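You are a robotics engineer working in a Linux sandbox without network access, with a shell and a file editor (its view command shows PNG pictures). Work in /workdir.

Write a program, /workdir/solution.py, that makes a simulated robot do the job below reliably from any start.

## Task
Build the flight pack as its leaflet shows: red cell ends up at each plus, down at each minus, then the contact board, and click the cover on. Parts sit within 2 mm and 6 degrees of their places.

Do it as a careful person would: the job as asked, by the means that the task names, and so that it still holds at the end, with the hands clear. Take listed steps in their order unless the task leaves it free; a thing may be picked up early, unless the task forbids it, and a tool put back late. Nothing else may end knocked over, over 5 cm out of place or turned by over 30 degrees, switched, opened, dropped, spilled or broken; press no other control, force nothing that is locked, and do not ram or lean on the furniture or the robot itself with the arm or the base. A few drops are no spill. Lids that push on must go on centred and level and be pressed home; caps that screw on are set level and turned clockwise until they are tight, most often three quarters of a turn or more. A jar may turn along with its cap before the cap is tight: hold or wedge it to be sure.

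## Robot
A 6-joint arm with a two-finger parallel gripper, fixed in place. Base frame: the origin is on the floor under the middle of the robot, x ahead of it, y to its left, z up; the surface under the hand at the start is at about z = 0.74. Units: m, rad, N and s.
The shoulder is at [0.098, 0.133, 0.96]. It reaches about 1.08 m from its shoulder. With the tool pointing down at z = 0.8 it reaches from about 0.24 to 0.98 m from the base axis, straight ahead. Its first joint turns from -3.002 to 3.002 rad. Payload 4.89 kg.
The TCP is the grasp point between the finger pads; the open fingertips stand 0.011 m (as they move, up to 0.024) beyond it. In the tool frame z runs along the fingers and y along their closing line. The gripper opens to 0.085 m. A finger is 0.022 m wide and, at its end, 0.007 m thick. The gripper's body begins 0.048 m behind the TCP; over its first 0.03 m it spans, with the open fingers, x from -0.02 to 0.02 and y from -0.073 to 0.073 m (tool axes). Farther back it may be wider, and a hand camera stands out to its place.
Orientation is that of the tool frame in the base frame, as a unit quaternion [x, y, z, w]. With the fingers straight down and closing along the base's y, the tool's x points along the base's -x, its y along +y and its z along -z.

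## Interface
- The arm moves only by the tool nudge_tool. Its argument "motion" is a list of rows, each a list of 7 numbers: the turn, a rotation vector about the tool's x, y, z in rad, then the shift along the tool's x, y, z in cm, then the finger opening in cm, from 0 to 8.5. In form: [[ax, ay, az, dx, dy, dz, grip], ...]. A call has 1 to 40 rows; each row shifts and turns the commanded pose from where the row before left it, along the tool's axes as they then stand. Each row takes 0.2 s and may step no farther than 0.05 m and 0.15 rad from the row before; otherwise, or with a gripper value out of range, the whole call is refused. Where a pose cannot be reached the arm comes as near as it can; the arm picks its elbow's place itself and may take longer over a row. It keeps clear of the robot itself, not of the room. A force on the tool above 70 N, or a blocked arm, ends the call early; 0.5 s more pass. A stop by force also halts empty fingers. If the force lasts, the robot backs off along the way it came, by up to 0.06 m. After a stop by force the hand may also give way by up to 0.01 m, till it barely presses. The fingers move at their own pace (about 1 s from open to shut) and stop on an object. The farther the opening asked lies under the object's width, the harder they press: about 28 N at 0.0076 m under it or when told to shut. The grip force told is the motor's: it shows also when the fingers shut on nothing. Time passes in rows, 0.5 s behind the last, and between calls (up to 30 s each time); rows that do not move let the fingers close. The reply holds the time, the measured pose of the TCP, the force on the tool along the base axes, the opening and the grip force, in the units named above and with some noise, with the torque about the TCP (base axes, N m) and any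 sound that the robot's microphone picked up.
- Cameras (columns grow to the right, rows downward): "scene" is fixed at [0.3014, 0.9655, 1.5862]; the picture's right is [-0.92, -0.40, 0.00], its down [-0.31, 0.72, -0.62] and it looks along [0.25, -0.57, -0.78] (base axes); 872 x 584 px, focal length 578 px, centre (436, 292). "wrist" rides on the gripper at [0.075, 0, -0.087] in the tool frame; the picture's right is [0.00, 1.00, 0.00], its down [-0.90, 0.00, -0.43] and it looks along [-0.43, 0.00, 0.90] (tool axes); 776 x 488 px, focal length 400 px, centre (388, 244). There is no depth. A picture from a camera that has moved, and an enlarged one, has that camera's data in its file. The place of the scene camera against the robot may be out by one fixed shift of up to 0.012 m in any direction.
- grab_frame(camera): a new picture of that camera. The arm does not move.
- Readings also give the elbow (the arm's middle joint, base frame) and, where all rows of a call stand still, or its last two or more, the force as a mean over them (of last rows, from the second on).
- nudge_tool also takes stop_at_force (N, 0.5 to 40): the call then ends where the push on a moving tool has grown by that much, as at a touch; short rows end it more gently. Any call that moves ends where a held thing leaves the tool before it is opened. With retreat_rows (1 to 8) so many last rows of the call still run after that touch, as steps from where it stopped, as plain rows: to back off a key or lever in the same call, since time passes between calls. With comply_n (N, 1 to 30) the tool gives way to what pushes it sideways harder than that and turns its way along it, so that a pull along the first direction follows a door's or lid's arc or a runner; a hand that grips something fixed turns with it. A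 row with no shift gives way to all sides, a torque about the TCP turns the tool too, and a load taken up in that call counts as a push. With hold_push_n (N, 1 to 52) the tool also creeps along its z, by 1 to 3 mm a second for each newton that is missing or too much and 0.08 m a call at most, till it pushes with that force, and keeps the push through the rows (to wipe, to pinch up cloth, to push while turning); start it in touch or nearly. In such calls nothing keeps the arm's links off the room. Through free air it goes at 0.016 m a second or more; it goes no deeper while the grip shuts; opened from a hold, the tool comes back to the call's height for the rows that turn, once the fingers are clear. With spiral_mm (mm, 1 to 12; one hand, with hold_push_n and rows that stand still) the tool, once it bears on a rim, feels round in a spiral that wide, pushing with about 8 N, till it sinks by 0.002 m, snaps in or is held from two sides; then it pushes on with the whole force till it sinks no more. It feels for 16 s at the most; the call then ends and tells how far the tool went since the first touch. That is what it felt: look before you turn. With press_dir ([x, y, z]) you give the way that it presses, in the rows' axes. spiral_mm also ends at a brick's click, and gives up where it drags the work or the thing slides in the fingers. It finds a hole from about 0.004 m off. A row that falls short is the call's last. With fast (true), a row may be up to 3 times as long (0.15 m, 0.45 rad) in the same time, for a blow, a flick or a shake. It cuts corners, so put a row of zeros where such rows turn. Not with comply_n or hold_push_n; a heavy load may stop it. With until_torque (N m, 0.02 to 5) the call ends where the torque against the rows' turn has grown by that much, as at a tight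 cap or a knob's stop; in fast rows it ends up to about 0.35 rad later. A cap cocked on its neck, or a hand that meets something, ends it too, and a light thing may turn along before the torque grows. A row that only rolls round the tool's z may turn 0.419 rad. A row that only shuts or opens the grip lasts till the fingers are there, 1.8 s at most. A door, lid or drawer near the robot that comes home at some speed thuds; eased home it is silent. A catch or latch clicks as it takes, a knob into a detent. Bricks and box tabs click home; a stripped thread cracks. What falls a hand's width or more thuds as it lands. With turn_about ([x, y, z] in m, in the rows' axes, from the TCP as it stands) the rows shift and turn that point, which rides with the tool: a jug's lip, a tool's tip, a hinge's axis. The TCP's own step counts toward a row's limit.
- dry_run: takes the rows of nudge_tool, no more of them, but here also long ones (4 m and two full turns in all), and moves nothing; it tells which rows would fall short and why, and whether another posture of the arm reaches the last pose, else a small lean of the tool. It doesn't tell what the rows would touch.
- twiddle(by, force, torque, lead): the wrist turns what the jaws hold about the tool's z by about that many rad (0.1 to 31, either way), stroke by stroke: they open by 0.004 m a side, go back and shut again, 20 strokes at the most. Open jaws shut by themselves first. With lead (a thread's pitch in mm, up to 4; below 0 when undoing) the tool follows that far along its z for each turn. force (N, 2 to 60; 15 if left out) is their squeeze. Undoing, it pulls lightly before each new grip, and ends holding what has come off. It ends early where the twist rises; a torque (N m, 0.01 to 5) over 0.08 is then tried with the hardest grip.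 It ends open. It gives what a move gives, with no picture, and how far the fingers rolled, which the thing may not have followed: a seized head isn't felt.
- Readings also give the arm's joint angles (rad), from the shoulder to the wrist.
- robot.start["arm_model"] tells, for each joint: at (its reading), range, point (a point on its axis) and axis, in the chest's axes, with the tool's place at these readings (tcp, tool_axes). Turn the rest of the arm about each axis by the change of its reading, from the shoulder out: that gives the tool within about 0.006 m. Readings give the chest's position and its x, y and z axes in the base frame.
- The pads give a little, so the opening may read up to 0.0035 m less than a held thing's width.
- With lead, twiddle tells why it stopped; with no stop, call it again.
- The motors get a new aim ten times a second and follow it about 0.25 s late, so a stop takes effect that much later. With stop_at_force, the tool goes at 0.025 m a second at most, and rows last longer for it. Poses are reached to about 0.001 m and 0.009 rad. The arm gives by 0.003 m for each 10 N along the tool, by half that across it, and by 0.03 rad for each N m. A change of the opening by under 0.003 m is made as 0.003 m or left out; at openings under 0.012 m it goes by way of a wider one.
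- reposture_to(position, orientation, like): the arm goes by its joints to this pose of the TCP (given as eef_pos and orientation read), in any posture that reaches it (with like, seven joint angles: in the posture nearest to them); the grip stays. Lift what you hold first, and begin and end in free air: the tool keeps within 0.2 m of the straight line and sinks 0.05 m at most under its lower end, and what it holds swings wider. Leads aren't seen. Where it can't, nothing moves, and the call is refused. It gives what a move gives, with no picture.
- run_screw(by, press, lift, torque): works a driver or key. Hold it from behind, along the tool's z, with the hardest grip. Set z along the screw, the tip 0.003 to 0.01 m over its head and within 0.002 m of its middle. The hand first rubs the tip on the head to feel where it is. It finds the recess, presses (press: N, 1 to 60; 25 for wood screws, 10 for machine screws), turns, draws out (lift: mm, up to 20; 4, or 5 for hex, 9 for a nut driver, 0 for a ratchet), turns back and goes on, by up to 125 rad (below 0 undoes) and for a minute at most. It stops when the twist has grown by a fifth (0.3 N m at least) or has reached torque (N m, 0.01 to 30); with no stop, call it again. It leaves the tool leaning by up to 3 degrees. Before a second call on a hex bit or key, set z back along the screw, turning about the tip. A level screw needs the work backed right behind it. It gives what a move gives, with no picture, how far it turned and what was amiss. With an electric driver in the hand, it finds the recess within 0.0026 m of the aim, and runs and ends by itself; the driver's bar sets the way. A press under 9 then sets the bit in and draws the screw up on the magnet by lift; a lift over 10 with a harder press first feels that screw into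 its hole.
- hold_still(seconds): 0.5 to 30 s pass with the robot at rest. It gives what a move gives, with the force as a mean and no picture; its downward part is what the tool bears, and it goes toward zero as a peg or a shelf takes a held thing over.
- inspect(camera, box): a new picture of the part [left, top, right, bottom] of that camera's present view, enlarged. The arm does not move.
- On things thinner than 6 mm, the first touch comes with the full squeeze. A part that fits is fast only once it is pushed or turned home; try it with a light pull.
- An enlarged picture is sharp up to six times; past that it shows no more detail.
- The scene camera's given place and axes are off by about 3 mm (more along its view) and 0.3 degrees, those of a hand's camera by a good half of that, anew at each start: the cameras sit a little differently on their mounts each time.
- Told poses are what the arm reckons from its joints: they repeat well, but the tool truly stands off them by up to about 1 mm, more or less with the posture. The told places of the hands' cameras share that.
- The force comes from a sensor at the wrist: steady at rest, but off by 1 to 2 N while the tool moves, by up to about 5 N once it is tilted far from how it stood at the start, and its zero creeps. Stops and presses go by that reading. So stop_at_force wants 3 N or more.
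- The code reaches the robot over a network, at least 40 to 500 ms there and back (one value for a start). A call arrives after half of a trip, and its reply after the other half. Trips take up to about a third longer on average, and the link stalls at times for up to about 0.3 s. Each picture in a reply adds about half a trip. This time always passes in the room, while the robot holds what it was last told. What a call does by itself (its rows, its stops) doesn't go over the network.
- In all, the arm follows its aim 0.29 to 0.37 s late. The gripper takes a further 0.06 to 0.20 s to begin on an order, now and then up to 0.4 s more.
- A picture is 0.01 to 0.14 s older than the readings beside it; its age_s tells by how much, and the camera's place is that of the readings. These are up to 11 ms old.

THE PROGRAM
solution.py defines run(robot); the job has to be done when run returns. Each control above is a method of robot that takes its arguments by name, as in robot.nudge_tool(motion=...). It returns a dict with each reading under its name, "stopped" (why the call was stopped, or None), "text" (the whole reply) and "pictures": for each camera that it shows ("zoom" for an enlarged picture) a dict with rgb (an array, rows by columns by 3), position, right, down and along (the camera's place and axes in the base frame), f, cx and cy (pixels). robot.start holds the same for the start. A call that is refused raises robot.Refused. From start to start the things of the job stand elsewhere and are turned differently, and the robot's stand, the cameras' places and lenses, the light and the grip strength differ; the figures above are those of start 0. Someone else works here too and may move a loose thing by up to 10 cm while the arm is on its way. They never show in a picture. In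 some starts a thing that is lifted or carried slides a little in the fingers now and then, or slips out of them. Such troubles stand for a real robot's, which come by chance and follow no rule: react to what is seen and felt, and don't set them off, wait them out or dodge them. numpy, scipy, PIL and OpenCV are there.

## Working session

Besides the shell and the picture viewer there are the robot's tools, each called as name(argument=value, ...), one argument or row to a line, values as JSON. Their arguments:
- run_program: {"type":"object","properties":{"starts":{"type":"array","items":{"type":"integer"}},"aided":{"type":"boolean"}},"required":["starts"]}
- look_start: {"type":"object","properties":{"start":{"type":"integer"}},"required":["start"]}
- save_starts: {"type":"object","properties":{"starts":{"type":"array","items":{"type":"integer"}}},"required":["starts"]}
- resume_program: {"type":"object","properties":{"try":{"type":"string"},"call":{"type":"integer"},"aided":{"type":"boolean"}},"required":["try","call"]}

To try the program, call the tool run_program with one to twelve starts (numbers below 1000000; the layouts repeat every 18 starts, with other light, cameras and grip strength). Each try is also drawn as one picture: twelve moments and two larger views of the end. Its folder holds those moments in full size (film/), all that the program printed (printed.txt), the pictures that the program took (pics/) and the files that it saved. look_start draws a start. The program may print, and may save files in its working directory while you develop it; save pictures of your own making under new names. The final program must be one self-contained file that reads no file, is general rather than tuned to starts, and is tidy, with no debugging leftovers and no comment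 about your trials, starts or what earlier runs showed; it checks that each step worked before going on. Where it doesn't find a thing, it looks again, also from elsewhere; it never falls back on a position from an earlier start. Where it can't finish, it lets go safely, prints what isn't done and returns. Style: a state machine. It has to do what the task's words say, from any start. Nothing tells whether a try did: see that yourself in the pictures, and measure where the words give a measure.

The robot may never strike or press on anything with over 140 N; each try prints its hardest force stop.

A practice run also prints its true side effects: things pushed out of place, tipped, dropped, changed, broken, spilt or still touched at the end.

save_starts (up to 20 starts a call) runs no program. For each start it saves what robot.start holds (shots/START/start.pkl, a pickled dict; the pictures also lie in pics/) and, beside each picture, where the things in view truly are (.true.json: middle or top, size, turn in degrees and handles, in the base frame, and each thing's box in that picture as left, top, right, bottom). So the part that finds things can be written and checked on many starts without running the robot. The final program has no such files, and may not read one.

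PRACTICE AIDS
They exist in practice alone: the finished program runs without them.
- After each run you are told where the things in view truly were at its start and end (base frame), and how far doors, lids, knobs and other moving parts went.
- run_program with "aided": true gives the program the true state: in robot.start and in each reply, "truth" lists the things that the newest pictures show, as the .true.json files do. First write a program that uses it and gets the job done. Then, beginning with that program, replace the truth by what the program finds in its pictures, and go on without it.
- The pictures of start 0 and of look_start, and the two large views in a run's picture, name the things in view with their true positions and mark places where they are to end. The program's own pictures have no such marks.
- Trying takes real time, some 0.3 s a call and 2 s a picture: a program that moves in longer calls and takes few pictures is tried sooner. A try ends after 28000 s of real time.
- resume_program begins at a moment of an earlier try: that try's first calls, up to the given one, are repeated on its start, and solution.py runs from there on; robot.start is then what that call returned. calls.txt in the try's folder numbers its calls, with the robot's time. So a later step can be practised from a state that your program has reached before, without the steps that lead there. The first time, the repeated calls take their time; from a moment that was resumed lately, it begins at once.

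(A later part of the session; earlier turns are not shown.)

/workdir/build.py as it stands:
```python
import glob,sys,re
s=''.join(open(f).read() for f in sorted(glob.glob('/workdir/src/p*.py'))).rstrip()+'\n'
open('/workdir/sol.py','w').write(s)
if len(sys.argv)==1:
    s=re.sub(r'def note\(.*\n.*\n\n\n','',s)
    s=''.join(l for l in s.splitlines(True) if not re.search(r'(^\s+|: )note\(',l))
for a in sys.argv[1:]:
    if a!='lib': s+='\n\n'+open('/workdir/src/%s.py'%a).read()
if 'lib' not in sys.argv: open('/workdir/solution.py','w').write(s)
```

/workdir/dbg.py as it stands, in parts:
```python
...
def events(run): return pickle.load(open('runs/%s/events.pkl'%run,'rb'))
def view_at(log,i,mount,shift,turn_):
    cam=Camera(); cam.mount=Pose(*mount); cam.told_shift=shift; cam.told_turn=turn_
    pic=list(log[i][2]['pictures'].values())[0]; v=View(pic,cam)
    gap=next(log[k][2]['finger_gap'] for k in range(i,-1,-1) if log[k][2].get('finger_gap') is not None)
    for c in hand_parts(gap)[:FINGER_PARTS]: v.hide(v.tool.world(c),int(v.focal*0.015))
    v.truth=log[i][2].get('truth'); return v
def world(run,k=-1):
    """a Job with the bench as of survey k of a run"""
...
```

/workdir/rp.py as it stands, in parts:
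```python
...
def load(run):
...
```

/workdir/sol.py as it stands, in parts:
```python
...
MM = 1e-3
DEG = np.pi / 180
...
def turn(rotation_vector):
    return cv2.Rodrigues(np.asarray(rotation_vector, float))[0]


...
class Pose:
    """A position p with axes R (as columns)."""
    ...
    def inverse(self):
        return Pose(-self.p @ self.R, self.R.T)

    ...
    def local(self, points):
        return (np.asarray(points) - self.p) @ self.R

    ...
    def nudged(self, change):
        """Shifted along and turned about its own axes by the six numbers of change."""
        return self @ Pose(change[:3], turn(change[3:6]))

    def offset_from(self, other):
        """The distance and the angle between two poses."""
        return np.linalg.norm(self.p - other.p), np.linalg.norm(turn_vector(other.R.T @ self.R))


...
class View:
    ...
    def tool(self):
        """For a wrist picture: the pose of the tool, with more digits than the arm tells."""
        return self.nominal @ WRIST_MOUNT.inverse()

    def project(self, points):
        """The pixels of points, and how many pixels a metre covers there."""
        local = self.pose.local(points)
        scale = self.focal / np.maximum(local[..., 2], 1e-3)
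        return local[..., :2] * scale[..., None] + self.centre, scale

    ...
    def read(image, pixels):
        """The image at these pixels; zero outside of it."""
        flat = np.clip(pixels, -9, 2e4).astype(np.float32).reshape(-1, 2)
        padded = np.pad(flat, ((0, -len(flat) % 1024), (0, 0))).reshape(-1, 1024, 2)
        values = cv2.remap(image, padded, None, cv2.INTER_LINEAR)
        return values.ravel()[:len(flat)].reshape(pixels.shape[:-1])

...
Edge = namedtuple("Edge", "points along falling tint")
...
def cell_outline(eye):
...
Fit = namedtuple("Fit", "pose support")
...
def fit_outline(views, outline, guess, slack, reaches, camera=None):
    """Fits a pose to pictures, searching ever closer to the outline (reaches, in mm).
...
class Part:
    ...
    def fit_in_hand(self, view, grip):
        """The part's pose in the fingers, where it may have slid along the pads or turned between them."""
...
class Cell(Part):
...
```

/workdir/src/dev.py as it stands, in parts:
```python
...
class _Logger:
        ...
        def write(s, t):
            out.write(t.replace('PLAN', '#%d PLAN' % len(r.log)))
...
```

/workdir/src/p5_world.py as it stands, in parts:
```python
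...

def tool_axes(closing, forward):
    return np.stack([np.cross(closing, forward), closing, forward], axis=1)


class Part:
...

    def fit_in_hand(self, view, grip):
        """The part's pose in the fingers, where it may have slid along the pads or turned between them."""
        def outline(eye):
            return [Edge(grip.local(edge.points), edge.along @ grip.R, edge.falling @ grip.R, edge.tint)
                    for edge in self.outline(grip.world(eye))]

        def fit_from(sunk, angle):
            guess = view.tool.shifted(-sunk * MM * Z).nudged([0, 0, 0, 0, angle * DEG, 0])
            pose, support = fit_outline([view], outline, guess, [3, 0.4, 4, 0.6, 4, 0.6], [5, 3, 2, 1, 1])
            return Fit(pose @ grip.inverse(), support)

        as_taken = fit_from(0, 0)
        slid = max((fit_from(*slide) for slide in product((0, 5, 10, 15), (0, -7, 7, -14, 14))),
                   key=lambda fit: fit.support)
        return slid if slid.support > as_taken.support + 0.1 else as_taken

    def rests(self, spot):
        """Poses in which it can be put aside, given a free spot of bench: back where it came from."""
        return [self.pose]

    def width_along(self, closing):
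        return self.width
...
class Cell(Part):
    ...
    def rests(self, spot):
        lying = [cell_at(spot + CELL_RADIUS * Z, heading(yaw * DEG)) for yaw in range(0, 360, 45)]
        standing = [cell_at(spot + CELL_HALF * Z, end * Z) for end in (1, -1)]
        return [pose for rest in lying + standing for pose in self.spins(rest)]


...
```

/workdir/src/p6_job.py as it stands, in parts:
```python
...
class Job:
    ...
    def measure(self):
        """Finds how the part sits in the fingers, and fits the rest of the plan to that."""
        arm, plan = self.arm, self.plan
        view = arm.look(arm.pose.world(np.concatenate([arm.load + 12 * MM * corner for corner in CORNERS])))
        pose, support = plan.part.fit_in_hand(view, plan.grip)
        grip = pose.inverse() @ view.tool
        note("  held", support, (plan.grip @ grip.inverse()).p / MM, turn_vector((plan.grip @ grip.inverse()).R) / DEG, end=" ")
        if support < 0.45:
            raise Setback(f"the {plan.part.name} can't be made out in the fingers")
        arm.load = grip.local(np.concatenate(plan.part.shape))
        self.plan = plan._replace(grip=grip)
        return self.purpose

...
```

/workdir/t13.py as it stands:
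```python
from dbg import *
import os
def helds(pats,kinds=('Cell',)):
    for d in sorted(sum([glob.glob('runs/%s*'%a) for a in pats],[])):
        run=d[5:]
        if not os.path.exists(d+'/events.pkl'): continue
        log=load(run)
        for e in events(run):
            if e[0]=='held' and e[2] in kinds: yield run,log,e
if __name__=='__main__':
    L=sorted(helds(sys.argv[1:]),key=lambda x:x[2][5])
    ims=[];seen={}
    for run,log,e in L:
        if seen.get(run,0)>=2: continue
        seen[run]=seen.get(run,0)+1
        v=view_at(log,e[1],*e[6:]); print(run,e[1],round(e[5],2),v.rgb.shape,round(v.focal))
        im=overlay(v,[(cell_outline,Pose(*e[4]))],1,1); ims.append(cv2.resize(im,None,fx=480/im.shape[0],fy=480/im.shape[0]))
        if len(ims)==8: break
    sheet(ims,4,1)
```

```bash
cd /workdir && cat runs/030_start101/notes.txt | cut -c1-250 | head -50; ls runs/030_start101/pics | tail -12
```

```text
survey 1 0 True True
  close 0.75 [ 0.2  1.5 -0.1] <err [ 0.  -0.5 -0.7] tilt 180.0 180> grip 20.8 [-0.7  1.7  1.7]
<err [ 0.5 -0.7 -0.8] tilt 90.9 90>   held 0.932 [ 0.  -0.3 -1.2] [-0.718  0.073  0.021] SET_DOWN: staged
case [647.2 408.1] 11
survey 1 1 True True
#46 PLAN FREE_CELL 11  [0.543 0.631 0.755] [ 1.    -0.004 -0.018] 2.0 0.0 [-0. -0. -1.]
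  close 0.711 [0.7 0.1 1.6] stroke False [0.3 0.6 1.1] [-44.7   0.1  -0. ]
stroked [-44.7   0.8   0.8] [0.8 0.5 0.5]
survey 1 1 True True
#70 PLAN INSERT_CELL 11  [0.502 0.632 0.756] [ 0.998  0.006 -0.056] 4.2 0.024 [ 0.666  0.004 -0.746]
  close 0.82 [ 0.219 -0.01   0.44 ] <err [ 0.5 -1.  -0.1] tilt 90.6 90> grip 20.8 [-3.5  0.1  1.8]
<err [ 1.   2.2 -0.9] tilt 179.6 179>   held 0.745 [2.5 0.4 1.7] [-0.163  0.25   0.133] hover [-0.4  0.1 49.7] lowered 44.6 23.5 [-1.1  1.5  2.2]
SPIRAL 43.7 None
INSERT_CELL: the cell did not go into its place
<err [-0.1 -1.4  1.2] tilt 175.8 174>   held 0.812 [-5.5  0.7 -2.8] [-0.6 -4.3  0.2] hover [-0.6  0.6 50.3] lowered 26.2 26.4 [0.1 3.5 1.8]
case [647.2 408. ] 12
Not done: the contact board, the cover.
281_wrist.json
281_wrist.png
284_wrist.json
284_wrist.png
286_wrist.json
286_wrist.png
291_zoom.json
291_zoom.png
300_zoom.json
300_zoom.png
310_zoom.json
310_zoom.png
```

```bash
cd /workdir && cat > t22.py <<'E'
from dbg import *
import sys
run=sys.argv[1]; k=int(sys.argv[2])
log=load(run); e=[e for e in events(run) if e[0]=='held'][k]
_,i,kind,grip,pose,support,mount,sh,tu=e
v=view_at(log,i,mount,sh,tu); grip=Pose(*grip); pose=Pose(*pose)
t=min([t for t in v.truth if 'lithium' in t['name']],key=lambda t:np.linalg.norm(pose.p-t['centre']))
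print(t, pose.p, (v.tool@grip.inverse()).p, v.pose.local(pose.p), v.pose.local(np.array(t['centre'])))
im=np.clip(v.rgb,0,255).astype(np.uint8).copy()
for P,c in ((pose,(0,255,0)),(v.tool@grip.inverse(),(255,255,0))):
    for ed in cell_outline(P.local(v.pose.p)):
        for p in v.project(P.world(ed.points))[0]: cv2.circle(im,(int(p[0]),int(p[1])),2,c,-1)
im[v.open==0]=im[v.open==0]//2+40
cv2.imwrite('tmp/a.png',im[...,::-1]); print(im.shape)
E
python3 t22.py 030_start101 1
```

```text
{'name': 'purple lithium cell', 'centre': [0.66, 0.347, 0.873], 'size': [0.021, 0.021, 0.07], 'yaw': -70.0, 'tilt': 179, 'foot_top_z': [0.838, 0.909]} [0.66098875 0.34923259 0.87210923] [0.66001407 0.3469285  0.87383079] [ 0.0010414  -0.0004312   0.14459148] [ 0.00141954 -0.00039728  0.14202021]
(488, 776, 3)
```

View /workdir/tmp/a.png

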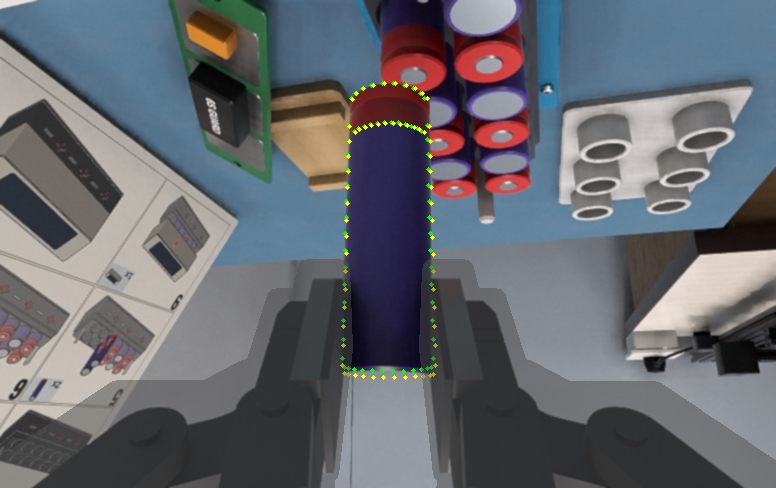

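```bash
cd /workdir && cat > t23.py <<'E'
from dbg import *
import glob,os,sys
from multiprocessing import Pool
def one(run):
    out=[]
    try: log=load(run); ev=events(run)
    except Exception: return out
    for k,e in enumerate([e for e in ev if e[0]=='held']):
        _,i,kind,grip,pose,support,mount,sh,tu=e
        if kind!='Cell' or not log[i][2].get('truth'): continue
        v=view_at(log,i,mount,sh,tu); grip=Pose(*grip)
        slant=np.degrees(np.arccos(abs(grip.R[2,2])))
        prior=v.tool@grip.inverse()
        ts=[t for t in v.truth if 'lithium' in t['name']]
        if not ts: continue
        t=min(ts,key=lambda t:np.linalg.norm(prior.p-t['centre']))
        if np.linalg.norm(prior.p-t['centre'])>0.03: continue
        f=Cell(Pose()).fit_in_hand(v,grip)
        out.append((run,k,slant,grip.R[2,2]>0,(prior.p-t['centre'])/MM,(f.pose.p-t['centre'])/MM,f.support,t['tilt'],np.degrees(np.arccos(f.pose.R[2,2])),v.pose.R.T@(f.pose.p-t['centre'])/MM))
    return out
if __name__=='__main__':
    runs=[os.path.basename(d) for d in sorted(glob.glob('runs/0*')) if os.path.exists(d+'/events.pkl') and int(os.path.basename(d)[:3])>=17]
    with Pool(os.cpu_count()) as p: res=sum(p.map(one,runs),[])
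    pickle.dump(res,open('tmp/held_%s.pkl'%sys.argv[1],'wb'))
    for lo,hi in ((0,8),(8,25),(25,40),(40,70),(70,95)):
        r=[x for x in res if lo<=x[2]<hi]
        if r:
            e=np.array([np.linalg.norm(x[5][:2]) for x in r]); print(lo,hi,len(r),'fit median/90/max',np.round([np.median(e),np.percentile(e,90),e.max()],2))
    for x in res:
        if x[2]>25 or np.linalg.norm(x[4])>2.5 or np.linalg.norm(x[5][:2])>1.6: print(x[0],x[1],round(x[2]),x[3],np.round(x[4],1),np.round(x[5],1),round(x[6],2),x[7],round(x[8],1),np.round(x[9],1))
E
python3 build.py lib; nproc; time python3 t23.py a
```

```text
2
0 8 374 fit median/90/max [0.69 1.25 2.21]
8 25 46 fit median/90/max [0.76 1.34 1.87]
25 40 1 fit median/90/max [0.81 0.81 0.81]
40 70 45 fit median/90/max [0.77 1.92 2.44]
70 95 29 fit median/90/max [0.88 1.62 1.84]
017_start26 0 0 False [0.1 0.1 3.2] [ 0.5 -0.3 -0. ] 0.91 1 0.9 [-0.5 -0.3 -0.1]
017_start27 9 75 True [ 0.6 -0.5  3.6] [ 0.9 -0.2 -0.2] 0.94 91 89.9 [-0.6  0.4  0.6]
017_start27 10 45 False [ 1.1  0.  -0.6] [ 0.9  0.1 -0.3] 0.74 1 0.7 [-0.7 -0.5 -0.5]
017_start31 9 90 False [0.1 0.3 0.8] [0.7 1.  0.1] 0.87 90 88.8 [0.6 1.1 0.4]
017_start31 10 45 False [-0.1 -0.5  0.5] [-0.9  1.8 -0.1] 0.86 0 1.2 [0.4 0.5 1.9]
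017_start32 9 90 False [-0.2  0.2  0.6] [ 0.2  0.3 -0.3] 0.98 90 89.6 [-0.2  0.2  0.4]
017_start32 10 55 False [ 0.8 -0.5  1.1] [0.2 0.3 0.4] 0.83 1 0.5 [-0.3  0.4  0.1]
017_start32 12 0 True [-0.8  0.8  0.9] [-0.6  1.5 -0.7] 0.81 180 179.7 [0.6 1.  1.3]
017_start33 9 90 True [0.  0.2 0.7] [ 0.3  0.6 -0.1] 0.94 90 89.8 [0.  0.6 0.4]
017_start33 10 45 False [-0.3 -0.1 -0. ] [-0.8  0.2  0. ] 0.79 0 0.8 [0.4 0.3 0.7]
017_start43 8 90 True [-0.1  0.1  0.7] [0.5 0.6 0.4] 0.94 90 89.6 [-0.7  0.5 -0.2]
017_start43 9 45 False [-0.5  0.   0.7] [-0.2  0.3  0.2] 0.61 0 0.5 [0.2 0.3 0.2]
017_start43 10 90 True [-0.3  0.9  0.4] [ 0.   0.5 -0.1] 0.96 90 89.8 [-0.3  0.4  0.2]
017_start43 11 45 False [ 0.3  0.2 -0.2] [ 0.1  0.5 -0.1] 0.82 0 0.5 [-0.4 -0.   0.3]
017_start52 8 75 True [-0.1  0.3  0.2] [ 0.7  0.9 -0.4] 0.94 90 89.6 [0.4 0.6 1. ]
017_start52 9 45 False [0.2 0.4 1.1] [ 0.4  2.3 -0.1] 0.71 1 1.1 [-0.4  0.7  2.2]
017_start52 10 75 True [-0.1  0.4 -0.4] [ 1.5  1.  -1.1] 0.94 90 89.8 [0.1 0.7 2. ]
017_start52 11 45 False [ 0.1 -0.2  0.5] [-0.3  0.1  0.5] 0.8 1 0.6 [0.2 0.5 0.1]
018_start31 0 75 False [-1.6  1.   0.6] [-1.6  0.   0.5] 0.84 90 90.1 [-0.8  1.3  0.5]
018_start31 1 45 False [-0.6 -0.6  0.7] [-0.8  0.1  0.7] 0.75 1 0.6 [0.5 0.9 0.3]
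019_start102 9 12 False [ 1.4 -1.7  0.8] [ 0.7 -1.5 -0. ] 0.52 0 0.5 [-0.7 -1.2 -0.9]
019_start103 4 12 False [-0.3  0.6  3.6] [ 0.   1.5 -0.4] 0.67 0 0.5 [-0.   1.   1.2]
019_start103 6 0 True [0.5 0.1 2.8] [0.3 1.1 0.4] 0.89 179 179.8 [-0.3  1.1  0.1]
019_start103 7 0 True [ 0.6  1.2 -0. ] [ 0.4  2.  -0.8] 0.78 180 179.6 [-0.4  1.5  1.5]
019_start103 9 45 False [ 1.4 -0.3  0.7] [0.2 1.  0.4] 0.83 1 2.4 [-0.8  0.5  0.4]
019_start103 11 90 True [0.7 0.3 0.4] [0.7 1.2 0.1] 0.96 90 90.0 [-0.7  1.1  0.4]
019_start103 12 45 True [-0.4  0.   0.8] [0.1 1.9 0.2] 0.83 180 179.3 [0.4 0.8 1.6]
019_start104 2 0 True [0.1 0.8 1.4] [ 0.2  1.7 -0.3] 0.89 180 179.6 [-0.2  1.4  1.1]
019_start104 7 0 True [-0.1  0.5  1.1] [ 0.   1.7 -0.5] 0.83 180 179.6 [0.  1.3 1.2]
019_start104 9 90 False [ 0.2  0.8 -0.1] [ 0.1  1.5 -0.5] 0.88 90 90.1 [-0.1  1.1  1.1]
019_start104 10 45 False [ 0.1  0.4 -0. ] [-0.4  0.9 -0. ] 0.8 0 0.5 [-0.4  0.3  0.9]
019_start105 9 90 False [-0.3 -0.2 -0.1] [-0.3  0.3 -0.4] 0.94 90 90.0 [0.3 0.1 0.5]
019_start105 10 45 False [ 0.1 -0.1  0.3] [0.1 0.2 0.2] 0.77 1 1.0 [-0.2  0.2 -0. ]
019_start106 8 75 True [-1.1 -0.1 -0.8] [ 0.5  0.3 -0.9] 0.98 90 89.4 [-0.  -0.2  1.1]
019_start106 9 45 False [-0.4 -0.4  0.4] [-0.2  0.1  0.5] 0.66 0 0.4 [ 0.2  0.5 -0.1]
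019_start106 10 75 True [-0.8 -0.7 -0.6] [ 0.8 -0.3 -1.3] 0.96 90 89.6 [-0.7 -0.5  1.3]
019_start106 11 45 False [-0.8 -0.2  0.5] [-0.6  0.2  0.4] 0.77 0 0.9 [0.3 0.6 0.4]
019_start109 5 0 False [ -0.6   1.2 -23.2] [ -0.5   1.2 -20.8] 0.18 0 0.4 [ 0.4 -7.7 19.4]
019_start109 12 90 True [ 0.7 -0.3  0.3] [ 0.4  0.8 -0. ] 0.9 90 90.3 [-0.4  0.7  0.4]
019_start109 13 45 False [-0.9  0.4  0.3] [-0.2  0.1  0.5] 0.77 4 3.2 [ 0.2  0.5 -0. ]
019_start109 14 60 True [-0.2 -0.7  1.4] [0.2 1.4 0.3] 0.95 89 88.8 [-0.2  1.   1. ]
019_start109 15 45 False [ 0.2 -0.1 -0. ] [-0.4  0.2  0.4] 0.73 1 0.7 [0.1 0.5 0.2]
019_start111 9 90 True [-1.4  0.6  0.3] [-0.9 -0.   0.7] 0.85 90 90.6 [-0.  -0.6 -1. ]
019_start111 10 45 False [-0.3  0.2 -0.2] [-0.5  0.6  0.1] 0.82 0 0.9 [-0.1  0.3  0.7]
019_start111 12 90 False [-0.1  0.7 -0. ] [0.1 0.9 0.2] 1.0 90 89.9 [-0.9 -0.  -0.2]
019_start111 13 45 True [ 0.1 -0.3  0.1] [ 0.6  1.2 -0.8] 0.85 180 179.4 [-0.3 -0.3  1.5]
019_start31 2 0 True [-0.1  1.   1.7] [-0.3  1.6  0.6] 0.8 180 179.8 [0.3 1.7 0.1]
019_start31 3 0 True [0.5 0.8 1.2] [ 0.3  1.8 -0.4] 0.7 180 179.7 [-0.3  1.4  1.1]
019_start31 5 12 False [0.4 0.8 0.4] [ 0.2  1.9 -0.9] 0.73 0 0.2 [-0.2  0.9  1.9]
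019_start31 9 55 False [-0.8  0.3 -0. ] [-0.7  0.6  0.6] 0.81 0 1.2 [0.3 0.7 0.8]
019_start31 10 0 True [0.4 1.2 1.1] [ 0.1  1.7 -0.1] 0.78 180 179.9 [-0.1  1.5  0.8]
023_start110 1 30 True [ 0.2  0.3 -0.7] [-0.1  0.8 -1. ] 0.8 90 90.2 [ 0.3 -0.   1.3]
023_start110 5 45 True [-0.2  0.1  0.1] [ 0.2  1.5 -0.4] 0.74 179 179.1 [0.2 0.2 1.5]
024_start112 1 0 False [ 0.8  0.9 -1.2] [ 0.7  1.5 -1.2] 0.92 0 0.4 [-0.7  0.8  1.7]
024_start112 10 0 True [ 1.  -1.2  2.2] [ 0.6 -0.1  0.2] 0.89 180 179.9 [-0.6  0.  -0.2]
024_start113 8 90 False [-0.1  0.4  0.7] [-0.   0.5  0.3] 0.95 90 88.6 [ 0.4 -0.1 -0.3]
024_start113 9 45 False [-0.3 -0.   0.4] [-0.4  0.9  0.4] 0.64 0 0.4 [0.4 0.6 0.7]
024_start113 10 90 False [-0.2 -0.2  0.4] [ 0.   0.9 -0.6] 0.95 90 89.9 [0.4 0.5 0.8]
024_start113 11 90 False [-0.6 -0.4  0.7] [ 0.4  0.5 -0.2] 0.8 90 89.6 [0.2 0.5 0.4]
024_start113 12 45 False [ 0.1 -0.7 -0.7] [-0.3 -0.3 -0.3] 0.74 0 0.5 [ 0.5 -0.2  0.1]
024_start115 3 0 True [-0.8  1.1  1.5] [-0.8  1.8 -0.2] 0.8 180 179.7 [0.8 1.6 0.9]
024_start115 8 90 True [-0.1  0.4 -0.1] [-0.3  0.4 -0.4] 0.96 90 89.8 [0.3 0.2 0.5]
024_start115 9 45 False [-0.7  0.9  1.2] [-0.7  2.1  0.2] 0.7 1 0.5 [0.7 0.9 2. ]
024_start115 10 90 False [-0.3  0.4 -0.1] [-0.7  1.  -0.6] 0.94 90 89.9 [0.7 0.6 1. ]
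024_start115 11 45 False [-0.   0.5  0.3] [-0.4  1.  -0.1] 0.8 0 0.5 [-0.4  0.2  1. ]
024_start116 7 0 True [ 0.2 -0.7  3.2] [ 0.3  0.3 -0.8] 0.87 180 179.8 [-0.3 -0.1  0.9]
024_start116 8 45 False [-0.2  0.2 -0.1] [-0.2  1.4 -0.3] 0.73 1 0.6 [0.2 0.1 1.4]
024_start116 9 90 True [-0.  -0.6  1. ] [ 0.2 -0.2  0.2] 0.94 90 90.1 [-0.2 -0.1 -0.2]
024_start116 10 45 False [ 0.  -0.4 -0.5] [-0.1 -0.1  0.1] 0.75 0 0.8 [ 0.2  0.1 -0. ]
024_start117 1 0 False [ 0.2 -0.4  2.7] [ 0.7  0.4 -0.5] 0.92 0 0.3 [-0.7  0.2  0.6]
024_start117 9 75 True [-0.3 -0.3 -0.3] [ 0.8 -0.1 -1.2] 0.92 90 89.5 [-0.5 -0.2  1.3]
024_start117 10 45 False [-0.1 -0.2  0.4] [-0.1  0.6  0.5] 0.82 0 0.3 [-0.3  0.7  0.2]
024_start118 9 90 True [-0.4 -0.5 -0.2] [-0.9  0.3 -0.9] 0.92 90 90.0 [-0.3  0.4  1.2]
024_start118 10 45 False [ 0.1 -0.5 -0.6] [ 0.  -0.   0.2] 0.76 0 0.6 [-0.   0.2 -0.1]
024_start2001 2 0 True [-1.   0.9  0.2] [-0.9  1.5 -0.5] 0.87 179 179.4 [0.9 1.1 1.1]
024_start2001 6 0 True [-0.6  1.2  0.7] [-0.8  2.1 -0.5] 0.86 180 179.3 [0.8 1.7 1.3]
024_start2003 9 90 True [0.8 0.  0.4] [0.7 0.3 0.1] 0.87 90 89.8 [-0.5  0.6  0.2]
024_start2003 10 90 False [ 0.7 -0.7  0.1] [-0.  -0.4 -0.2] 0.96 90 89.7 [0.3 0.1 0.3]
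024_start2003 11 45 False [-0.2  0.1  0. ] [-0.6  0.3  0.2] 0.7 1 0.9 [0.2 0.4 0.6]
024_start2005 7 0 True [ 0.4  0.7 -0.4] [ 0.8  1.5 -1.1] 0.85 180 179.5 [-0.8  0.9  1.6]
024_start2005 8 90 True [0.7 0.3 0.2] [ 1.   1.4 -0.7] 0.94 90 90.0 [-1.   1.   1.2]
024_start2005 9 45 False [ 0.3  0.3 -0.2] [0.3 2.2 0.2] 0.66 0 0.5 [-0.4  0.9  2. ]
024_start2005 10 90 False [-0.2  0.6  0. ] [ 0.7  1.5 -0.7] 0.94 90 90.2 [-0.7  1.1  1.3]
024_start2005 11 45 False [ 0.1 -0.4  0.2] [-0.1  0.4  0.6] 0.82 0 0.4 [-0.2  0.7  0.2]
026_start116 7 0 True [-0.  -0.9  3.9] [ 0.   0.2 -0. ] 0.78 180 179.9 [-0.   0.2  0.1]
026_start116 8 45 False [ 0.2  0.2 -0.7] [-0.2  1.8 -1. ] 0.82 0 0.8 [-0.2 -0.3  2. ]
027_start116 4 55 True [ 1.5 -0.6  1.4] [0.7 0.2 0.7] 0.93 90 91.4 [ 0.7  0.1 -0.7]
027_start116 5 45 False [-0.6 -0.5 -0.4] [-0.3 -0.3 -0.6] 0.76 1 0.6 [ 0.1 -0.7 -0.2]
027_start116 6 55 True [ 1.  -0.9  0.6] [-0.1 -0.7  0.3] 0.87 90 91.0 [-0.4  0.5 -0.4]
027_start116 7 45 False [ 1.  -0.9  0.9] [-0.   1.5 -0.7] 0.8 1 0.6 [-0.4 -0.2  1.6]
028_start116 4 55 True [ 0.9 -1.2  1.3] [ 0.2 -0.6  0.7] 0.91 90 91.1 [-0.2  0.5 -0.8]
028_start116 5 45 False [-0.   0.1 -1.1] [ 0.5  0.5 -0.6] 0.67 1 0.3 [-0.2 -0.4  0.9]
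028_start116 7 55 True [ 0.   0.7 -0. ] [0.4 0.1 0.2] 0.89 180 178.5 [-0.4  0.3  0.1]
029_start101 0 55 True [ 0.6 -0.7 -0.2] [-0.2 -0.8  0.1] 0.95 90 90.8 [ 0.8  0.2 -0.1]
030_start101 0 55 True [ 1.7 -0.7 -1.2] [ 0.5 -0.7 -0.8] 0.93 90 90.9 [ 0.7 -0.4  0.9]
030_start101 1 45 True [ 0.  -0.1  0.8] [ 1.   2.2 -0.9] 0.74 179 179.6 [-0.4 -0.   2.6]
030_start101 2 45 True [ 0.6  4.1 -1.6] [-0.1 -1.4  1.2] 0.81 174 175.8 [-0.3  0.7 -1.7]/workdir/t23.py:12: RuntimeWarning: invalid value encountered in arccos
  slant=np.degrees(np.arccos(abs(grip.R[2,2])))
/workdir/t23.py:12: RuntimeWarning: invalid value encountered in arccos
  slant=np.degrees(np.arccos(abs(grip.R[2,2])))

real	0m58.345s
user	1m47.519s
sys	0m0.733s
```

```bash
cd /workdir && cp src/p5_world.py tmp/p5_before.py && python3 - <<'E'
f='src/p5_world.py'
s=open(f).read()
i=s.index('    def fit_in_hand('); j=s.index('    def rests(self, spot):')
s=s[:i]+'''    def fit_in_hand(self, view, grip):
        """The part's pose in the fingers, where it may have sunk along the pads or turned between them."""
        down = -Z @ view.tool.R
        hanging = Pose(R=turn(np.arctan2(down[0], down[2]) * Y))
        tool, grip = view.tool @ hanging, grip @ hanging

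        def outline(eye):
            return [Edge(grip.local(edge.points), edge.along @ grip.R, edge.falling @ grip.R, edge.tint)
                    for edge in self.outline(grip.world(eye))]

        def fit_from(sunk, angle, sideways):
            guess = tool.nudged([0, 0, sunk * MM, 0, angle * DEG, 0])
            pose, support = fit_outline([view], outline, guess, [sideways, 0.4, 4, 0.6, 4, 0.6], [5, 3, 2, 1, 1])
            return Fit(pose @ grip.inverse(), support)

        as_taken = fit_from(0, 0, SIDEWAYS)
        slid = max((fit_from(*slide, 3) for slide in product((0, 5, 10, 15), (0, -7, 7, -14, 14))),
                   key=lambda fit: fit.support)
        return slid if slid.support > as_taken.support + 0.1 else as_taken

'''+s[j:]
s=s.replace('def tool_axes(','SIDEWAYS = 0.4\n\n\ndef tool_axes(',1)
open(f,'w').write(s)
E
python3 build.py lib; python3 t23.py b 2>/dev/null | head -5; python3 - <<'E'
import pickle,numpy as np
a=pickle.load(open('/workdir/tmp/held_a.pkl','rb')); b=pickle.load(open('/workdir/tmp/held_b.pkl','rb'))
for x,y in zip(a,b):
    ea,eb=np.linalg.norm(x[5][:2]),np.linalg.norm(y[5][:2])
    if max(ea,eb)>1.7 or abs(x[7]-x[8])>2 or abs(y[7]-y[8])>2: print(x[0],x[1],np.round(x[2]),'prior',np.round(x[4],1),'a',np.round(x[5],1),round(x[6],2),round(x[8],1),'b',np.round(y[5],1),round(y[6],2),round(y[8],1),y[7])
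E
```

```text
0 8 374 fit median/90/max [0.59 1.06 1.98]
8 25 46 fit median/90/max [0.64 1.   1.74]
25 40 1 fit median/90/max [0.38 0.38 0.38]
40 70 45 fit median/90/max [0.63 1.19 2.34]
70 95 29 fit median/90/max [0.75 1.57 1.88]
017_start31 10 45.0 prior [-0.1 -0.5  0.5] a [-0.9  1.8 -0.1] 0.86 1.2 b [-0.4  0.   0.6] 0.75 0.7 0
017_start52 9 45.0 prior [0.2 0.4 1.1] a [ 0.4  2.3 -0.1] 0.71 1.1 b [ 0.4  2.3 -0.1] 0.8 1.1 1
017_start52 10 75.0 prior [-0.1  0.4 -0.4] a [ 1.5  1.  -1.1] 0.94 89.8 b [ 1.6  1.  -1.1] 1.0 89.7 90
019_start102 9 12.0 prior [ 1.4 -1.7  0.8] a [ 0.7 -1.5 -0. ] 0.52 0.5 b [ 0.7 -1.6  0.1] 0.58 0.5 0
019_start103 7 0.0 prior [ 0.6  1.2 -0. ] a [ 0.4  2.  -0.8] 0.78 179.6 b [0.3 1.4 0.2] 0.8 179.8 180
019_start103 12 45.0 prior [-0.4  0.   0.8] a [0.1 1.9 0.2] 0.83 179.3 b [-0.1  1.2  0.4] 0.87 178.2 180
019_start104 2 0.0 prior [0.1 0.8 1.4] a [ 0.2  1.7 -0.3] 0.89 179.6 b [0.3 1.1 0.7] 0.8 179.8 180
019_start104 6 0.0 prior [0.  0.6 1.4] a [-0.1  1.4 -0.3] 0.84 179.9 b [-0.1  2.  -1.2] 0.91 179.5 180
019_start31 2 0.0 prior [-0.1  1.   1.7] a [-0.3  1.6  0.6] 0.8 179.8 b [-0.3  2.   0. ] 0.86 179.7 180
019_start31 3 0.0 prior [0.5 0.8 1.2] a [ 0.3  1.8 -0.4] 0.7 179.7 b [ 0.3  1.8 -0.5] 0.79 179.6 180
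019_start31 5 12.0 prior [0.4 0.8 0.4] a [ 0.2  1.9 -0.9] 0.73 0.2 b [0.2 1.  0.1] 0.77 0.4 0
024_start115 3 0.0 prior [-0.8  1.1  1.5] a [-0.8  1.8 -0.2] 0.8 179.7 b [-0.8  1.3  0.6] 0.85 179.7 180
024_start115 9 45.0 prior [-0.7  0.9  1.2] a [-0.7  2.1  0.2] 0.7 0.5 b [-0.7  1.3  0.5] 0.73 0.5 1
024_start2001 2 0.0 prior [-1.   0.9  0.2] a [-0.9  1.5 -0.5] 0.87 179.4 b [-1.   1.   0.3] 0.86 179.8 179
024_start2001 6 0.0 prior [-0.6  1.2  0.7] a [-0.8  2.1 -0.5] 0.86 179.3 b [-0.8  1.2  0.8] 0.8 179.9 180
024_start2005 7 0.0 prior [ 0.4  0.7 -0.4] a [ 0.8  1.5 -1.1] 0.85 179.5 b [ 0.8  0.9 -0.1] 0.87 179.9 180
024_start2005 8 90.0 prior [0.7 0.3 0.2] a [ 1.   1.4 -0.7] 0.94 90.0 b [ 1.   1.3 -0.6] 0.98 90.1 90
024_start2005 9 45.0 prior [ 0.3  0.3 -0.2] a [0.3 2.2 0.2] 0.66 0.5 b [0.3 0.9 0.6] 0.61 0.7 0
024_start2005 10 90.0 prior [-0.2  0.6  0. ] a [ 0.7  1.5 -0.7] 0.94 90.2 b [ 0.7  1.5 -0.7] 0.92 90.1 90
026_start116 8 45.0 prior [ 0.2  0.2 -0.7] a [-0.2  1.8 -1. ] 0.82 0.8 b [ 0.1  0.6 -0.5] 0.73 0.4 0
027_start116 4 55.0 prior [ 1.5 -0.6  1.4] a [0.7 0.2 0.7] 0.93 91.4 b [0.7 0.3 0.1] 0.96 87.9 90
030_start101 1 45.0 prior [ 0.  -0.1  0.8] a [ 1.   2.2 -0.9] 0.74 179.6 b [ 1.   2.1 -0.9] 0.79 179.4 179
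```

```bash
cd /workdir && python3 - <<'E'
f='src/p5_world.py'
s=open(f).read()
s=s.replace('SIDEWAYS = 0.4\n\n\n','').replace('def fit_from(sunk, angle, sideways):','def fit_from(sunk, angle):').replace('[sideways, 0.4, 4,','[0.5, 0.4, 4,').replace('fit_from(0, 0, SIDEWAYS)','fit_from(0, 0)').replace('fit_from(*slide, 3)','fit_from(*slide)')
open(f,'w').write(s)
E
python3 build.py lib; python3 t23.py c 2>/dev/null | head -5; python3 - <<'E'
import pickle,numpy as np
a=pickle.load(open('/workdir/tmp/held_a.pkl','rb')); b=pickle.load(open('/workdir/tmp/held_c.pkl','rb'))
for x,y in zip(a,b):
    ea,eb=np.linalg.norm(x[5][:2]),np.linalg.norm(y[5][:2])
    if eb>1.5 or abs(x[7]-x[8])>1.5 or abs(y[7]-y[8])>1.5 or np.linalg.norm(x[4])>3 or y[6]<0.58: print(x[0],x[1],np.round(x[2]),'prior',np.round(x[4],1),'a',np.round(x[5],1),round(x[6],2),round(x[8],1),'b',np.round(y[5],1),round(y[6],2),round(y[8],1),y[7])
E
cat t19.py | head -40
```

```text
0 8 374 fit median/90/max [0.57 1.03 1.57]
8 25 46 fit median/90/max [0.63 1.01 1.73]
25 40 1 fit median/90/max [0.41 0.41 0.41]
40 70 45 fit median/90/max [0.64 1.08 1.52]
70 95 29 fit median/90/max [0.71 1.07 1.4 ]
017_start26 0 0.0 prior [0.1 0.1 3.2] a [ 0.5 -0.3 -0. ] 0.91 0.9 b [ 0.5 -0.4  0.1] 0.94 0.8 1
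017_start27 9 75.0 prior [ 0.6 -0.5  3.6] a [ 0.9 -0.2 -0.2] 0.94 89.9 b [ 0.8 -0.3 -0.2] 0.98 90.0 91
017_start31 4 12.0 prior [-0.6 -0.2  1.9] a [-0.7  0.9  0.3] 0.58 0.5 b [-0.7 -0.1  1.2] 0.41 0.1 1
017_start31 5 12.0 prior [-0.5 -0.3  1.8] a [-0.5  0.7  0.4] 0.53 0.4 b [-0.5 -0.1  1.5] 0.49 0.4 1
019_start101 8 12.0 prior [ 0.6 -1.  -0. ] a [ 0.4 -0.3 -0.5] 0.6 0.7 b [ 0.4 -0.8  0.2] 0.54 0.3 1
019_start101 9 20.0 prior [ 0.2 -1.1 -0.6] a [-0.2 -0.  -0.7] 0.6 0.2 b [-0.  -0.6 -0.2] 0.56 0.4 1
019_start102 9 12.0 prior [ 1.4 -1.7  0.8] a [ 0.7 -1.5 -0. ] 0.52 0.5 b [ 0.7 -1.6  0.1] 0.58 0.5 0
019_start103 4 12.0 prior [-0.3  0.6  3.6] a [ 0.   1.5 -0.4] 0.67 0.5 b [0.  0.7 0.8] 0.67 0.1 0
019_start103 9 45.0 prior [ 1.4 -0.3  0.7] a [0.2 1.  0.4] 0.83 2.4 b [0.3 0.9 0.4] 0.85 2.6 1
019_start103 12 45.0 prior [-0.4  0.   0.8] a [0.1 1.9 0.2] 0.83 179.3 b [-0.1  1.2  0.4] 0.85 178.4 180
019_start107 3 0.0 prior [ 1.6 -1.1  1.3] a [ 1.2 -0.7  1.2] 0.75 179.7 b [ 1.2 -0.9  1.5] 0.77 179.7 179
019_start109 5 0.0 prior [ -0.6   1.2 -23.2] a [ -0.5   1.2 -20.8] 0.18 0.4 b [ -0.5   0.8 -22.1] 0.16 1.3 0
019_start109 13 45.0 prior [-0.9  0.4  0.3] a [-0.2  0.1  0.5] 0.77 3.2 b [-0.3 -0.5  0.7] 0.73 2.4 4
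019_start111 13 45.0 prior [ 0.1 -0.3  0.1] a [ 0.6  1.2 -0.8] 0.85 179.4 b [ 0.5  0.8 -0.8] 0.78 178.2 180
024_start112 9 12.0 prior [-0.2  0.4  0.6] a [ 0.2  0.3 -0.1] 0.57 0.1 b [0.  0.3 0.1] 0.54 0.2 1
024_start113 9 45.0 prior [-0.3 -0.   0.4] a [-0.4  0.9  0.4] 0.64 0.4 b [-0.3  0.6  0.4] 0.57 0.7 0
024_start114 9 20.0 prior [ 0.4 -0.4  0.3] a [ 0.1  0.1 -0.2] 0.62 0.2 b [ 0.1 -0.2 -0. ] 0.58 0.3 1
024_start115 3 0.0 prior [-0.8  1.1  1.5] a [-0.8  1.8 -0.2] 0.8 179.7 b [-0.8  1.3  0.6] 0.85 179.7 180
024_start115 9 45.0 prior [-0.7  0.9  1.2] a [-0.7  2.1  0.2] 0.7 0.5 b [-0.7  1.4  0.5] 0.73 0.5 1
024_start116 7 0.0 prior [ 0.2 -0.7  3.2] a [ 0.3  0.3 -0.8] 0.87 179.8 b [ 0.3 -0.3  0.2] 0.83 179.6 180
024_start2001 8 0.0 prior [-0.3  0.3  0.4] a [-0.3  0.6 -0.4] 0.58 0.8 b [-0.3  0.2  0.6] 0.57 0.6 1
024_start2001 9 12.0 prior [-0.9  1.2 -0.7] a [-0.8  1.  -0.4] 0.56 0.7 b [-0.8  0.9 -0.3] 0.52 0.7 1
024_start2005 9 45.0 prior [ 0.3  0.3 -0.2] a [0.3 2.2 0.2] 0.66 0.5 b [0.3 1.  0.7] 0.57 0.7 0
026_start116 7 0.0 prior [-0.  -0.9  3.9] a [ 0.   0.2 -0. ] 0.78 179.9 b [ 0.  -0.4  0.9] 0.83 179.4 180
027_start116 4 55.0 prior [ 1.5 -0.6  1.4] a [0.7 0.2 0.7] 0.93 91.4 b [0.7 0.3 0.2] 0.84 88.1 90
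030_start101 0 55.0 prior [ 1.7 -0.7 -1.2] a [ 0.5 -0.7 -0.8] 0.93 90.9 b [ 0.5 -0.6 -0.7] 0.95 91.8 90
030_start101 2 45.0 prior [ 0.6  4.1 -1.6] a [-0.1 -1.4  1.2] 0.81 175.8 b [ 0.2 -0.4  0.9] 0.83 173.0 174
"""in-hand fits and surveys of logged runs against truth, with the present sol.py"""
from dbg import *
from t13 import helds
import sys,io,contextlib,multiprocessing as mp
def one(run):
    H=[];S=[]
    for _,log,e in helds([run]):
        v=view_at(log,e[1],*e[6:]); f=Cell(Pose()).fit_in_hand(v,Pose(*e[3]))
        t=min((t for t in v.truth if 'lithium' in t['name']),key=lambda t:np.linalg.norm(f.pose.p-t['centre']))
        H.append((f.support,*np.abs(f.pose.p-t['centre'])/MM,np.linalg.norm(f.pose.p-e[4][0])/MM))
    log=load(run)
    for k,e in enumerate([e for e in events(run) if e[0]=='survey']):
        if len(e[4])==12: continue
        with contextlib.redirect_stdout(io.StringIO()) as o: job,views=world(run,k)
        truth=[t for v in views for t in v.truth if 'lithium' in t['name']]
        cells=[p.pose for p in job.bench.loose if isinstance(p,Cell)]; err=[0];pol=0
        for c in cells:
            t=min(truth,key=lambda t:np.linalg.norm(c.p-t['centre'])); err.append(np.linalg.norm(c.p-t['centre'])/MM)
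            pol+=stands(c) and (c.R[2,2]>0)!=(t['tilt']<90)
        S.append((run,k,len(cells)+len(job.bench.seated),round(max(err),1),int(pol),'more' in o.getvalue()))
    return H,S
if __name__=='__main__':
    runs=[d[5:] for a in sys.argv[1:] for d in sorted(glob.glob('runs/%s*'%a))]
    R=mp.Pool(2).map(one,runs); H=np.array(sum((r[0] for r in R),[])); S=sum((r[1] for r in R),[])
    print(len(H),'support',np.round(np.sort(H[:,0])[:8],2),round(H[:,0].mean(),3),'rms',np.round(np.sqrt((np.minimum(H[:,1:4],3)**2).mean(0)),2),'largest',np.round(np.sort(H[:,1:3].max(1))[-4:],1),'vs logged',np.round(np.sort(H[:,4])[-4:],1))
    print(len(S),'surveys; odd:',[s for s in S if s[2]!=12 or s[3]>4 or s[4] or s[5]])
```

```bash
cd /workdir && sed -i 's/\[0.5, 0.4, 4,/[0.7, 0.4, 4,/' src/p5_world.py && python3 build.py lib; python3 t23.py d 2>/dev/null | head -5; python3 - <<'E'
import pickle,numpy as np
a=pickle.load(open('/workdir/tmp/held_a.pkl','rb')); b=pickle.load(open('/workdir/tmp/held_d.pkl','rb'))
for x,y in zip(a,b):
    ea,eb=np.linalg.norm(x[5][:2]),np.linalg.norm(y[5][:2])
    if eb>1.5 or abs(y[7]-y[8])>1.5 or y[6]<0.55: print(x[0],x[1],np.round(x[2]),'prior',np.round(x[4],1),'a',np.round(x[5],1),round(x[6],2),round(x[8],1),'b',np.round(y[5],1),round(y[6],2),round(y[8],1),y[7])
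E
cat > t24.py <<'E'
"""board and cover in hand: present fit against the logged one"""
from dbg import *
import glob,os
from multiprocessing import Pool
def one(run):
    out=[]; log=load(run)
    for e in [e for e in events(run) if e[0]=='held' and e[2]!='Cell']:
        v=view_at(log,e[1],*e[6:]); f=globals()[e[2]](Pose()).fit_in_hand(v,Pose(*e[3]))
        d,a=f.pose.offset_from(Pose(*e[4])); out.append((e[2],run,round(d/MM,2),round(a/DEG,2),round(e[5],2),round(f.support,2),round((v.tool@Pose(*e[3]).inverse()).offset_from(f.pose)[0]/MM,1)))
    return out
runs=[os.path.basename(d) for d in sorted(glob.glob('runs/0*')) if os.path.exists(d+'/events.pkl') and int(os.path.basename(d)[:3])>=17]
res=sum(Pool(2).map(one,runs),[])
print(len(res))
for r in sorted(res,key=lambda r:-r[2])[:10]: print(r)
print(sorted(r[5] for r in res)[:5])
E
python3 t24.py
```

```text
0 8 374 fit median/90/max [0.56 1.03 1.6 ]
8 25 46 fit median/90/max [0.64 1.09 1.67]
25 40 1 fit median/90/max [0.45 0.45 0.45]
40 70 45 fit median/90/max [0.63 1.1  1.55]
70 95 29 fit median/90/max [0.82 1.24 1.51]
017_start31 4 12.0 prior [-0.6 -0.2  1.9] a [-0.7  0.9  0.3] 0.58 0.5 b [-0.6  0.2  1.1] 0.46 0.2 1
017_start31 5 12.0 prior [-0.5 -0.3  1.8] a [-0.5  0.7  0.4] 0.53 0.4 b [-0.5  0.2  1. ] 0.47 0.4 1
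018_start31 0 75.0 prior [-1.6  1.   0.6] a [-1.6  0.   0.5] 0.84 90.1 b [-1.5  0.2  0.6] 0.84 90.0 90
019_start102 9 12.0 prior [ 1.4 -1.7  0.8] a [ 0.7 -1.5 -0. ] 0.52 0.5 b [ 0.7 -1.5 -0. ] 0.58 0.6 0
019_start103 7 0.0 prior [ 0.6  1.2 -0. ] a [ 0.4  2.  -0.8] 0.78 179.6 b [0.3 1.5 0.1] 0.8 179.9 180
019_start103 9 45.0 prior [ 1.4 -0.3  0.7] a [0.2 1.  0.4] 0.83 2.4 b [0.3 0.9 0.4] 0.81 2.5 1
019_start103 12 45.0 prior [-0.4  0.   0.8] a [0.1 1.9 0.2] 0.83 179.3 b [-0.1  1.4  0.4] 0.8 178.5 180
019_start107 3 0.0 prior [ 1.6 -1.1  1.3] a [ 1.2 -0.7  1.2] 0.75 179.7 b [ 1.3 -0.9  1.5] 0.77 179.7 179
019_start109 5 0.0 prior [ -0.6   1.2 -23.2] a [ -0.5   1.2 -20.8] 0.18 0.4 b [ -0.5   0.9 -20.9] 0.14 1.2 0
019_start109 13 45.0 prior [-0.9  0.4  0.3] a [-0.2  0.1  0.5] 0.77 3.2 b [-0.3 -0.4  0.7] 0.68 2.4 4
019_start111 13 45.0 prior [ 0.1 -0.3  0.1] a [ 0.6  1.2 -0.8] 0.85 179.4 b [ 0.5  0.9 -0.7] 0.83 178.4 180
024_start112 9 12.0 prior [-0.2  0.4  0.6] a [ 0.2  0.3 -0.1] 0.57 0.1 b [0.1 0.4 0. ] 0.52 0.2 1
024_start115 3 0.0 prior [-0.8  1.1  1.5] a [-0.8  1.8 -0.2] 0.8 179.7 b [-0.8  1.4  0.5] 0.87 179.7 180
024_start115 9 45.0 prior [-0.7  0.9  1.2] a [-0.7  2.1  0.2] 0.7 0.5 b [-0.7  1.4  0.5] 0.73 0.5 1
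024_start2001 6 0.0 prior [-0.6  1.2  0.7] a [-0.8  2.1 -0.5] 0.86 179.3 b [-0.8  1.3  0.7] 0.84 180.0 180
024_start2001 8 0.0 prior [-0.3  0.3  0.4] a [-0.3  0.6 -0.4] 0.58 0.8 b [-0.3  0.1  0.9] 0.53 0.6 1
024_start2005 9 45.0 prior [ 0.3  0.3 -0.2] a [0.3 2.2 0.2] 0.66 0.5 b [0.3 1.  0.6] 0.55 0.7 0
78
('Board', '019_start110', np.float64(0.59), np.float64(0.29), np.float64(0.8), np.float64(0.84), np.float64(0.1))
('Board', '024_start112', np.float64(0.4), np.float64(0.21), np.float64(0.75), np.float64(0.86), np.float64(0.8))
('Board', '024_start2004', np.float64(0.33), np.float64(2.32), np.float64(0.86), np.float64(0.84), np.float64(0.5))
('Board', '024_start2001', np.float64(0.29), np.float64(1.69), np.float64(0.71), np.float64(0.74), np.float64(0.7))
('Board', '017_start21', np.float64(0.28), np.float64(0.42), np.float64(0.81), np.float64(0.84), np.float64(0.8))
('Board', '017_start30', np.float64(0.28), np.float64(0.16), np.float64(0.92), np.float64(0.96), np.float64(1.1))
('Board', '017_start27', np.float64(0.23), np.float64(0.21), np.float64(0.87), np.float64(0.81), np.float64(0.5))
('Board', '017_start52', np.float64(0.22), np.float64(0.27), np.float64(0.86), np.float64(0.86), np.float64(1.0))
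('Board', '019_start102', np.float64(0.21), np.float64(0.38), np.float64(0.73), np.float64(0.83), np.float64(0.7))
('Board', '024_start114', np.float64(0.16), np.float64(0.81), np.float64(0.9), np.float64(0.95), np.float64(0.8))
[np.float64(0.71), np.float64(0.74), np.float64(0.77), np.float64(0.78), np.float64(0.79)]
```

```bash
cd /workdir && cat > t24.py <<'E'
"""board and cover in hand: present fit against the logged one"""
from dbg import *
import glob,os
from multiprocessing import Pool
def one(run):
    out=[]; log=load(run)
    for e in [e for e in events(run) if e[0]=='held' and e[2]=='Board']:
        v=view_at(log,e[1],*e[6:]); f=globals()[e[2]](Pose()).fit_in_hand(v,Pose(*e[3]))
        t=[t for t in v.truth or [] if t['name']=='green contact board']
        if not t: continue
        t=t[0]; tilt=lambda P: np.degrees(np.arccos(min(1,P.R[2,2])))
        prior=v.tool@Pose(*e[3]).inverse()
        out.append((run,t['tilt'],*np.round([tilt(prior),tilt(Pose(*e[4])),tilt(f.pose),e[5],f.support],2).tolist(),np.round((f.pose.world(3.3*MM*Z)-t['centre'])/MM,1).tolist()))
    return out
runs=[os.path.basename(d) for d in sorted(glob.glob('runs/0*')) if os.path.exists(d+'/events.pkl') and int(os.path.basename(d)[:3])>=17]
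res=sum(Pool(2).map(one,runs),[])
for r in res: print(*r)
E
python3 t24.py
```

```text
017_start20 1 0.13 0.68 0.69 0.78 0.8 [-0.6, -0.0, -1.2]
017_start21 1 0.08 1.04 0.67 0.81 0.84 [0.1, -0.2, -2.2]
017_start22 0 0.35 0.25 0.17 0.77 0.71 [-0.1, -0.5, -2.2]
017_start26 1 0.23 1.37 1.23 0.76 0.8 [0.3, 0.4, -2.3]
017_start27 1 0.13 0.24 0.36 0.87 0.81 [0.2, 0.7, -1.5]
017_start29 1 0.17 1.32 1.1 0.98 0.97 [-0.2, 0.6, -2.4]
017_start30 0 0.19 0.39 0.46 0.92 0.96 [0.9, -0.1, -2.2]
017_start32 1 0.21 1.54 1.43 0.81 0.8 [-1.0, 1.1, -2.0]
017_start33 1 0.29 0.75 0.72 0.8 0.78 [-0.4, 0.1, -2.1]
017_start43 1 0.11 1.03 0.27 0.79 0.83 [0.5, 0.1, -2.3]
017_start52 1 0.15 1.43 1.21 0.86 0.86 [0.8, 0.1, -2.2]
018_start31 2 0.18 1.34 1.11 0.88 0.81 [0.0, -0.1, -1.6]
019_start101 1 0.09 1.12 1.17 0.84 0.86 [1.1, -1.2, -2.7]
019_start102 0 0.1 0.18 0.12 0.73 0.83 [1.5, -0.5, -1.6]
019_start103 2 0.11 1.46 1.29 0.86 0.87 [-0.9, 0.8, -1.8]
019_start104 1 0.15 1.35 0.73 0.77 0.79 [-0.6, 0.4, -1.7]
019_start105 1 0.3 1.06 1.02 0.88 0.84 [-0.1, 0.1, -2.1]
019_start106 1 0.32 0.72 0.66 0.87 0.9 [-0.1, -0.9, -2.5]
019_start107 2 0.13 1.99 1.95 0.92 0.93 [-0.3, -0.3, -2.0]
019_start108 1 0.27 0.55 0.51 0.76 0.81 [0.3, -0.1, -2.2]
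019_start109 1 0.2 1.79 0.69 0.89 0.84 [0.5, -0.1, -2.0]
019_start110 0 0.24 0.5 0.68 0.8 0.84 [-0.6, 0.8, -1.8]
019_start111 1 0.26 0.45 0.42 0.78 0.8 [0.3, -0.1, -2.7]
019_start31 2 0.24 0.81 0.58 0.86 0.86 [-0.6, -0.2, -2.0]
020_start110 3 0.13 2.72 2.49 0.84 0.77 [-0.5, 0.1, -1.4]
023_start110 0 0.02 0.55 0.55 0.83 0.8 [0.0, 0.2, -1.6]
024_start112 1 0.17 0.72 0.87 0.75 0.86 [0.9, 0.7, -1.5]
024_start113 1 0.25 0.96 0.85 0.85 0.84 [0.1, 0.6, -2.1]
024_start114 1 0.26 1.49 0.69 0.9 0.95 [-0.1, -0.7, -1.8]
024_start115 1 0.12 0.53 0.47 0.91 0.94 [-0.2, 1.0, -1.7]
024_start116 1 0.31 0.52 0.53 0.84 0.82 [-0.5, 0.3, -2.3]
024_start117 0 0.16 0.4 0.38 0.87 0.83 [1.1, 0.1, -2.2]
024_start118 1 0.3 0.89 0.57 0.77 0.8 [0.4, -0.5, -2.9]
024_start2001 1 0.06 0.91 0.78 0.71 0.74 [0.4, 0.9, -1.8]
024_start2002 0 0.26 0.25 0.22 0.85 0.82 [-0.2, -0.3, -1.9]
024_start2003 2 0.07 1.54 1.34 0.87 0.88 [0.7, -1.1, -2.4]
024_start2004 1 0.18 2.9 0.58 0.86 0.84 [-0.0, 0.1, -1.5]
024_start2005 1 0.16 0.98 0.73 0.94 0.96 [0.6, 0.3, -2.1]
028_start116 2 0.13 1.72 1.7 0.86 0.86 [0.3, -0.8, -1.8]
```

```bash
cd /workdir && grep -n "support < 0.45" src/p6_job.py && sed -i 's/if support < 0.45:/if support < 0.35:/' src/p6_job.py && python3 mkstage.py 019_start101 white 0.0 0.0 0
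```

```text
388:        if support < 0.45:
{'name': 'white cell stand', 'centre': [0.551, 0.606, 0.752], 'size': [0.154, 0.1, 0.024], 'yaw': -90.0, 'tilt': 0, 'foot_top_z': [0.74, 0.764]}
resume at call 172
```

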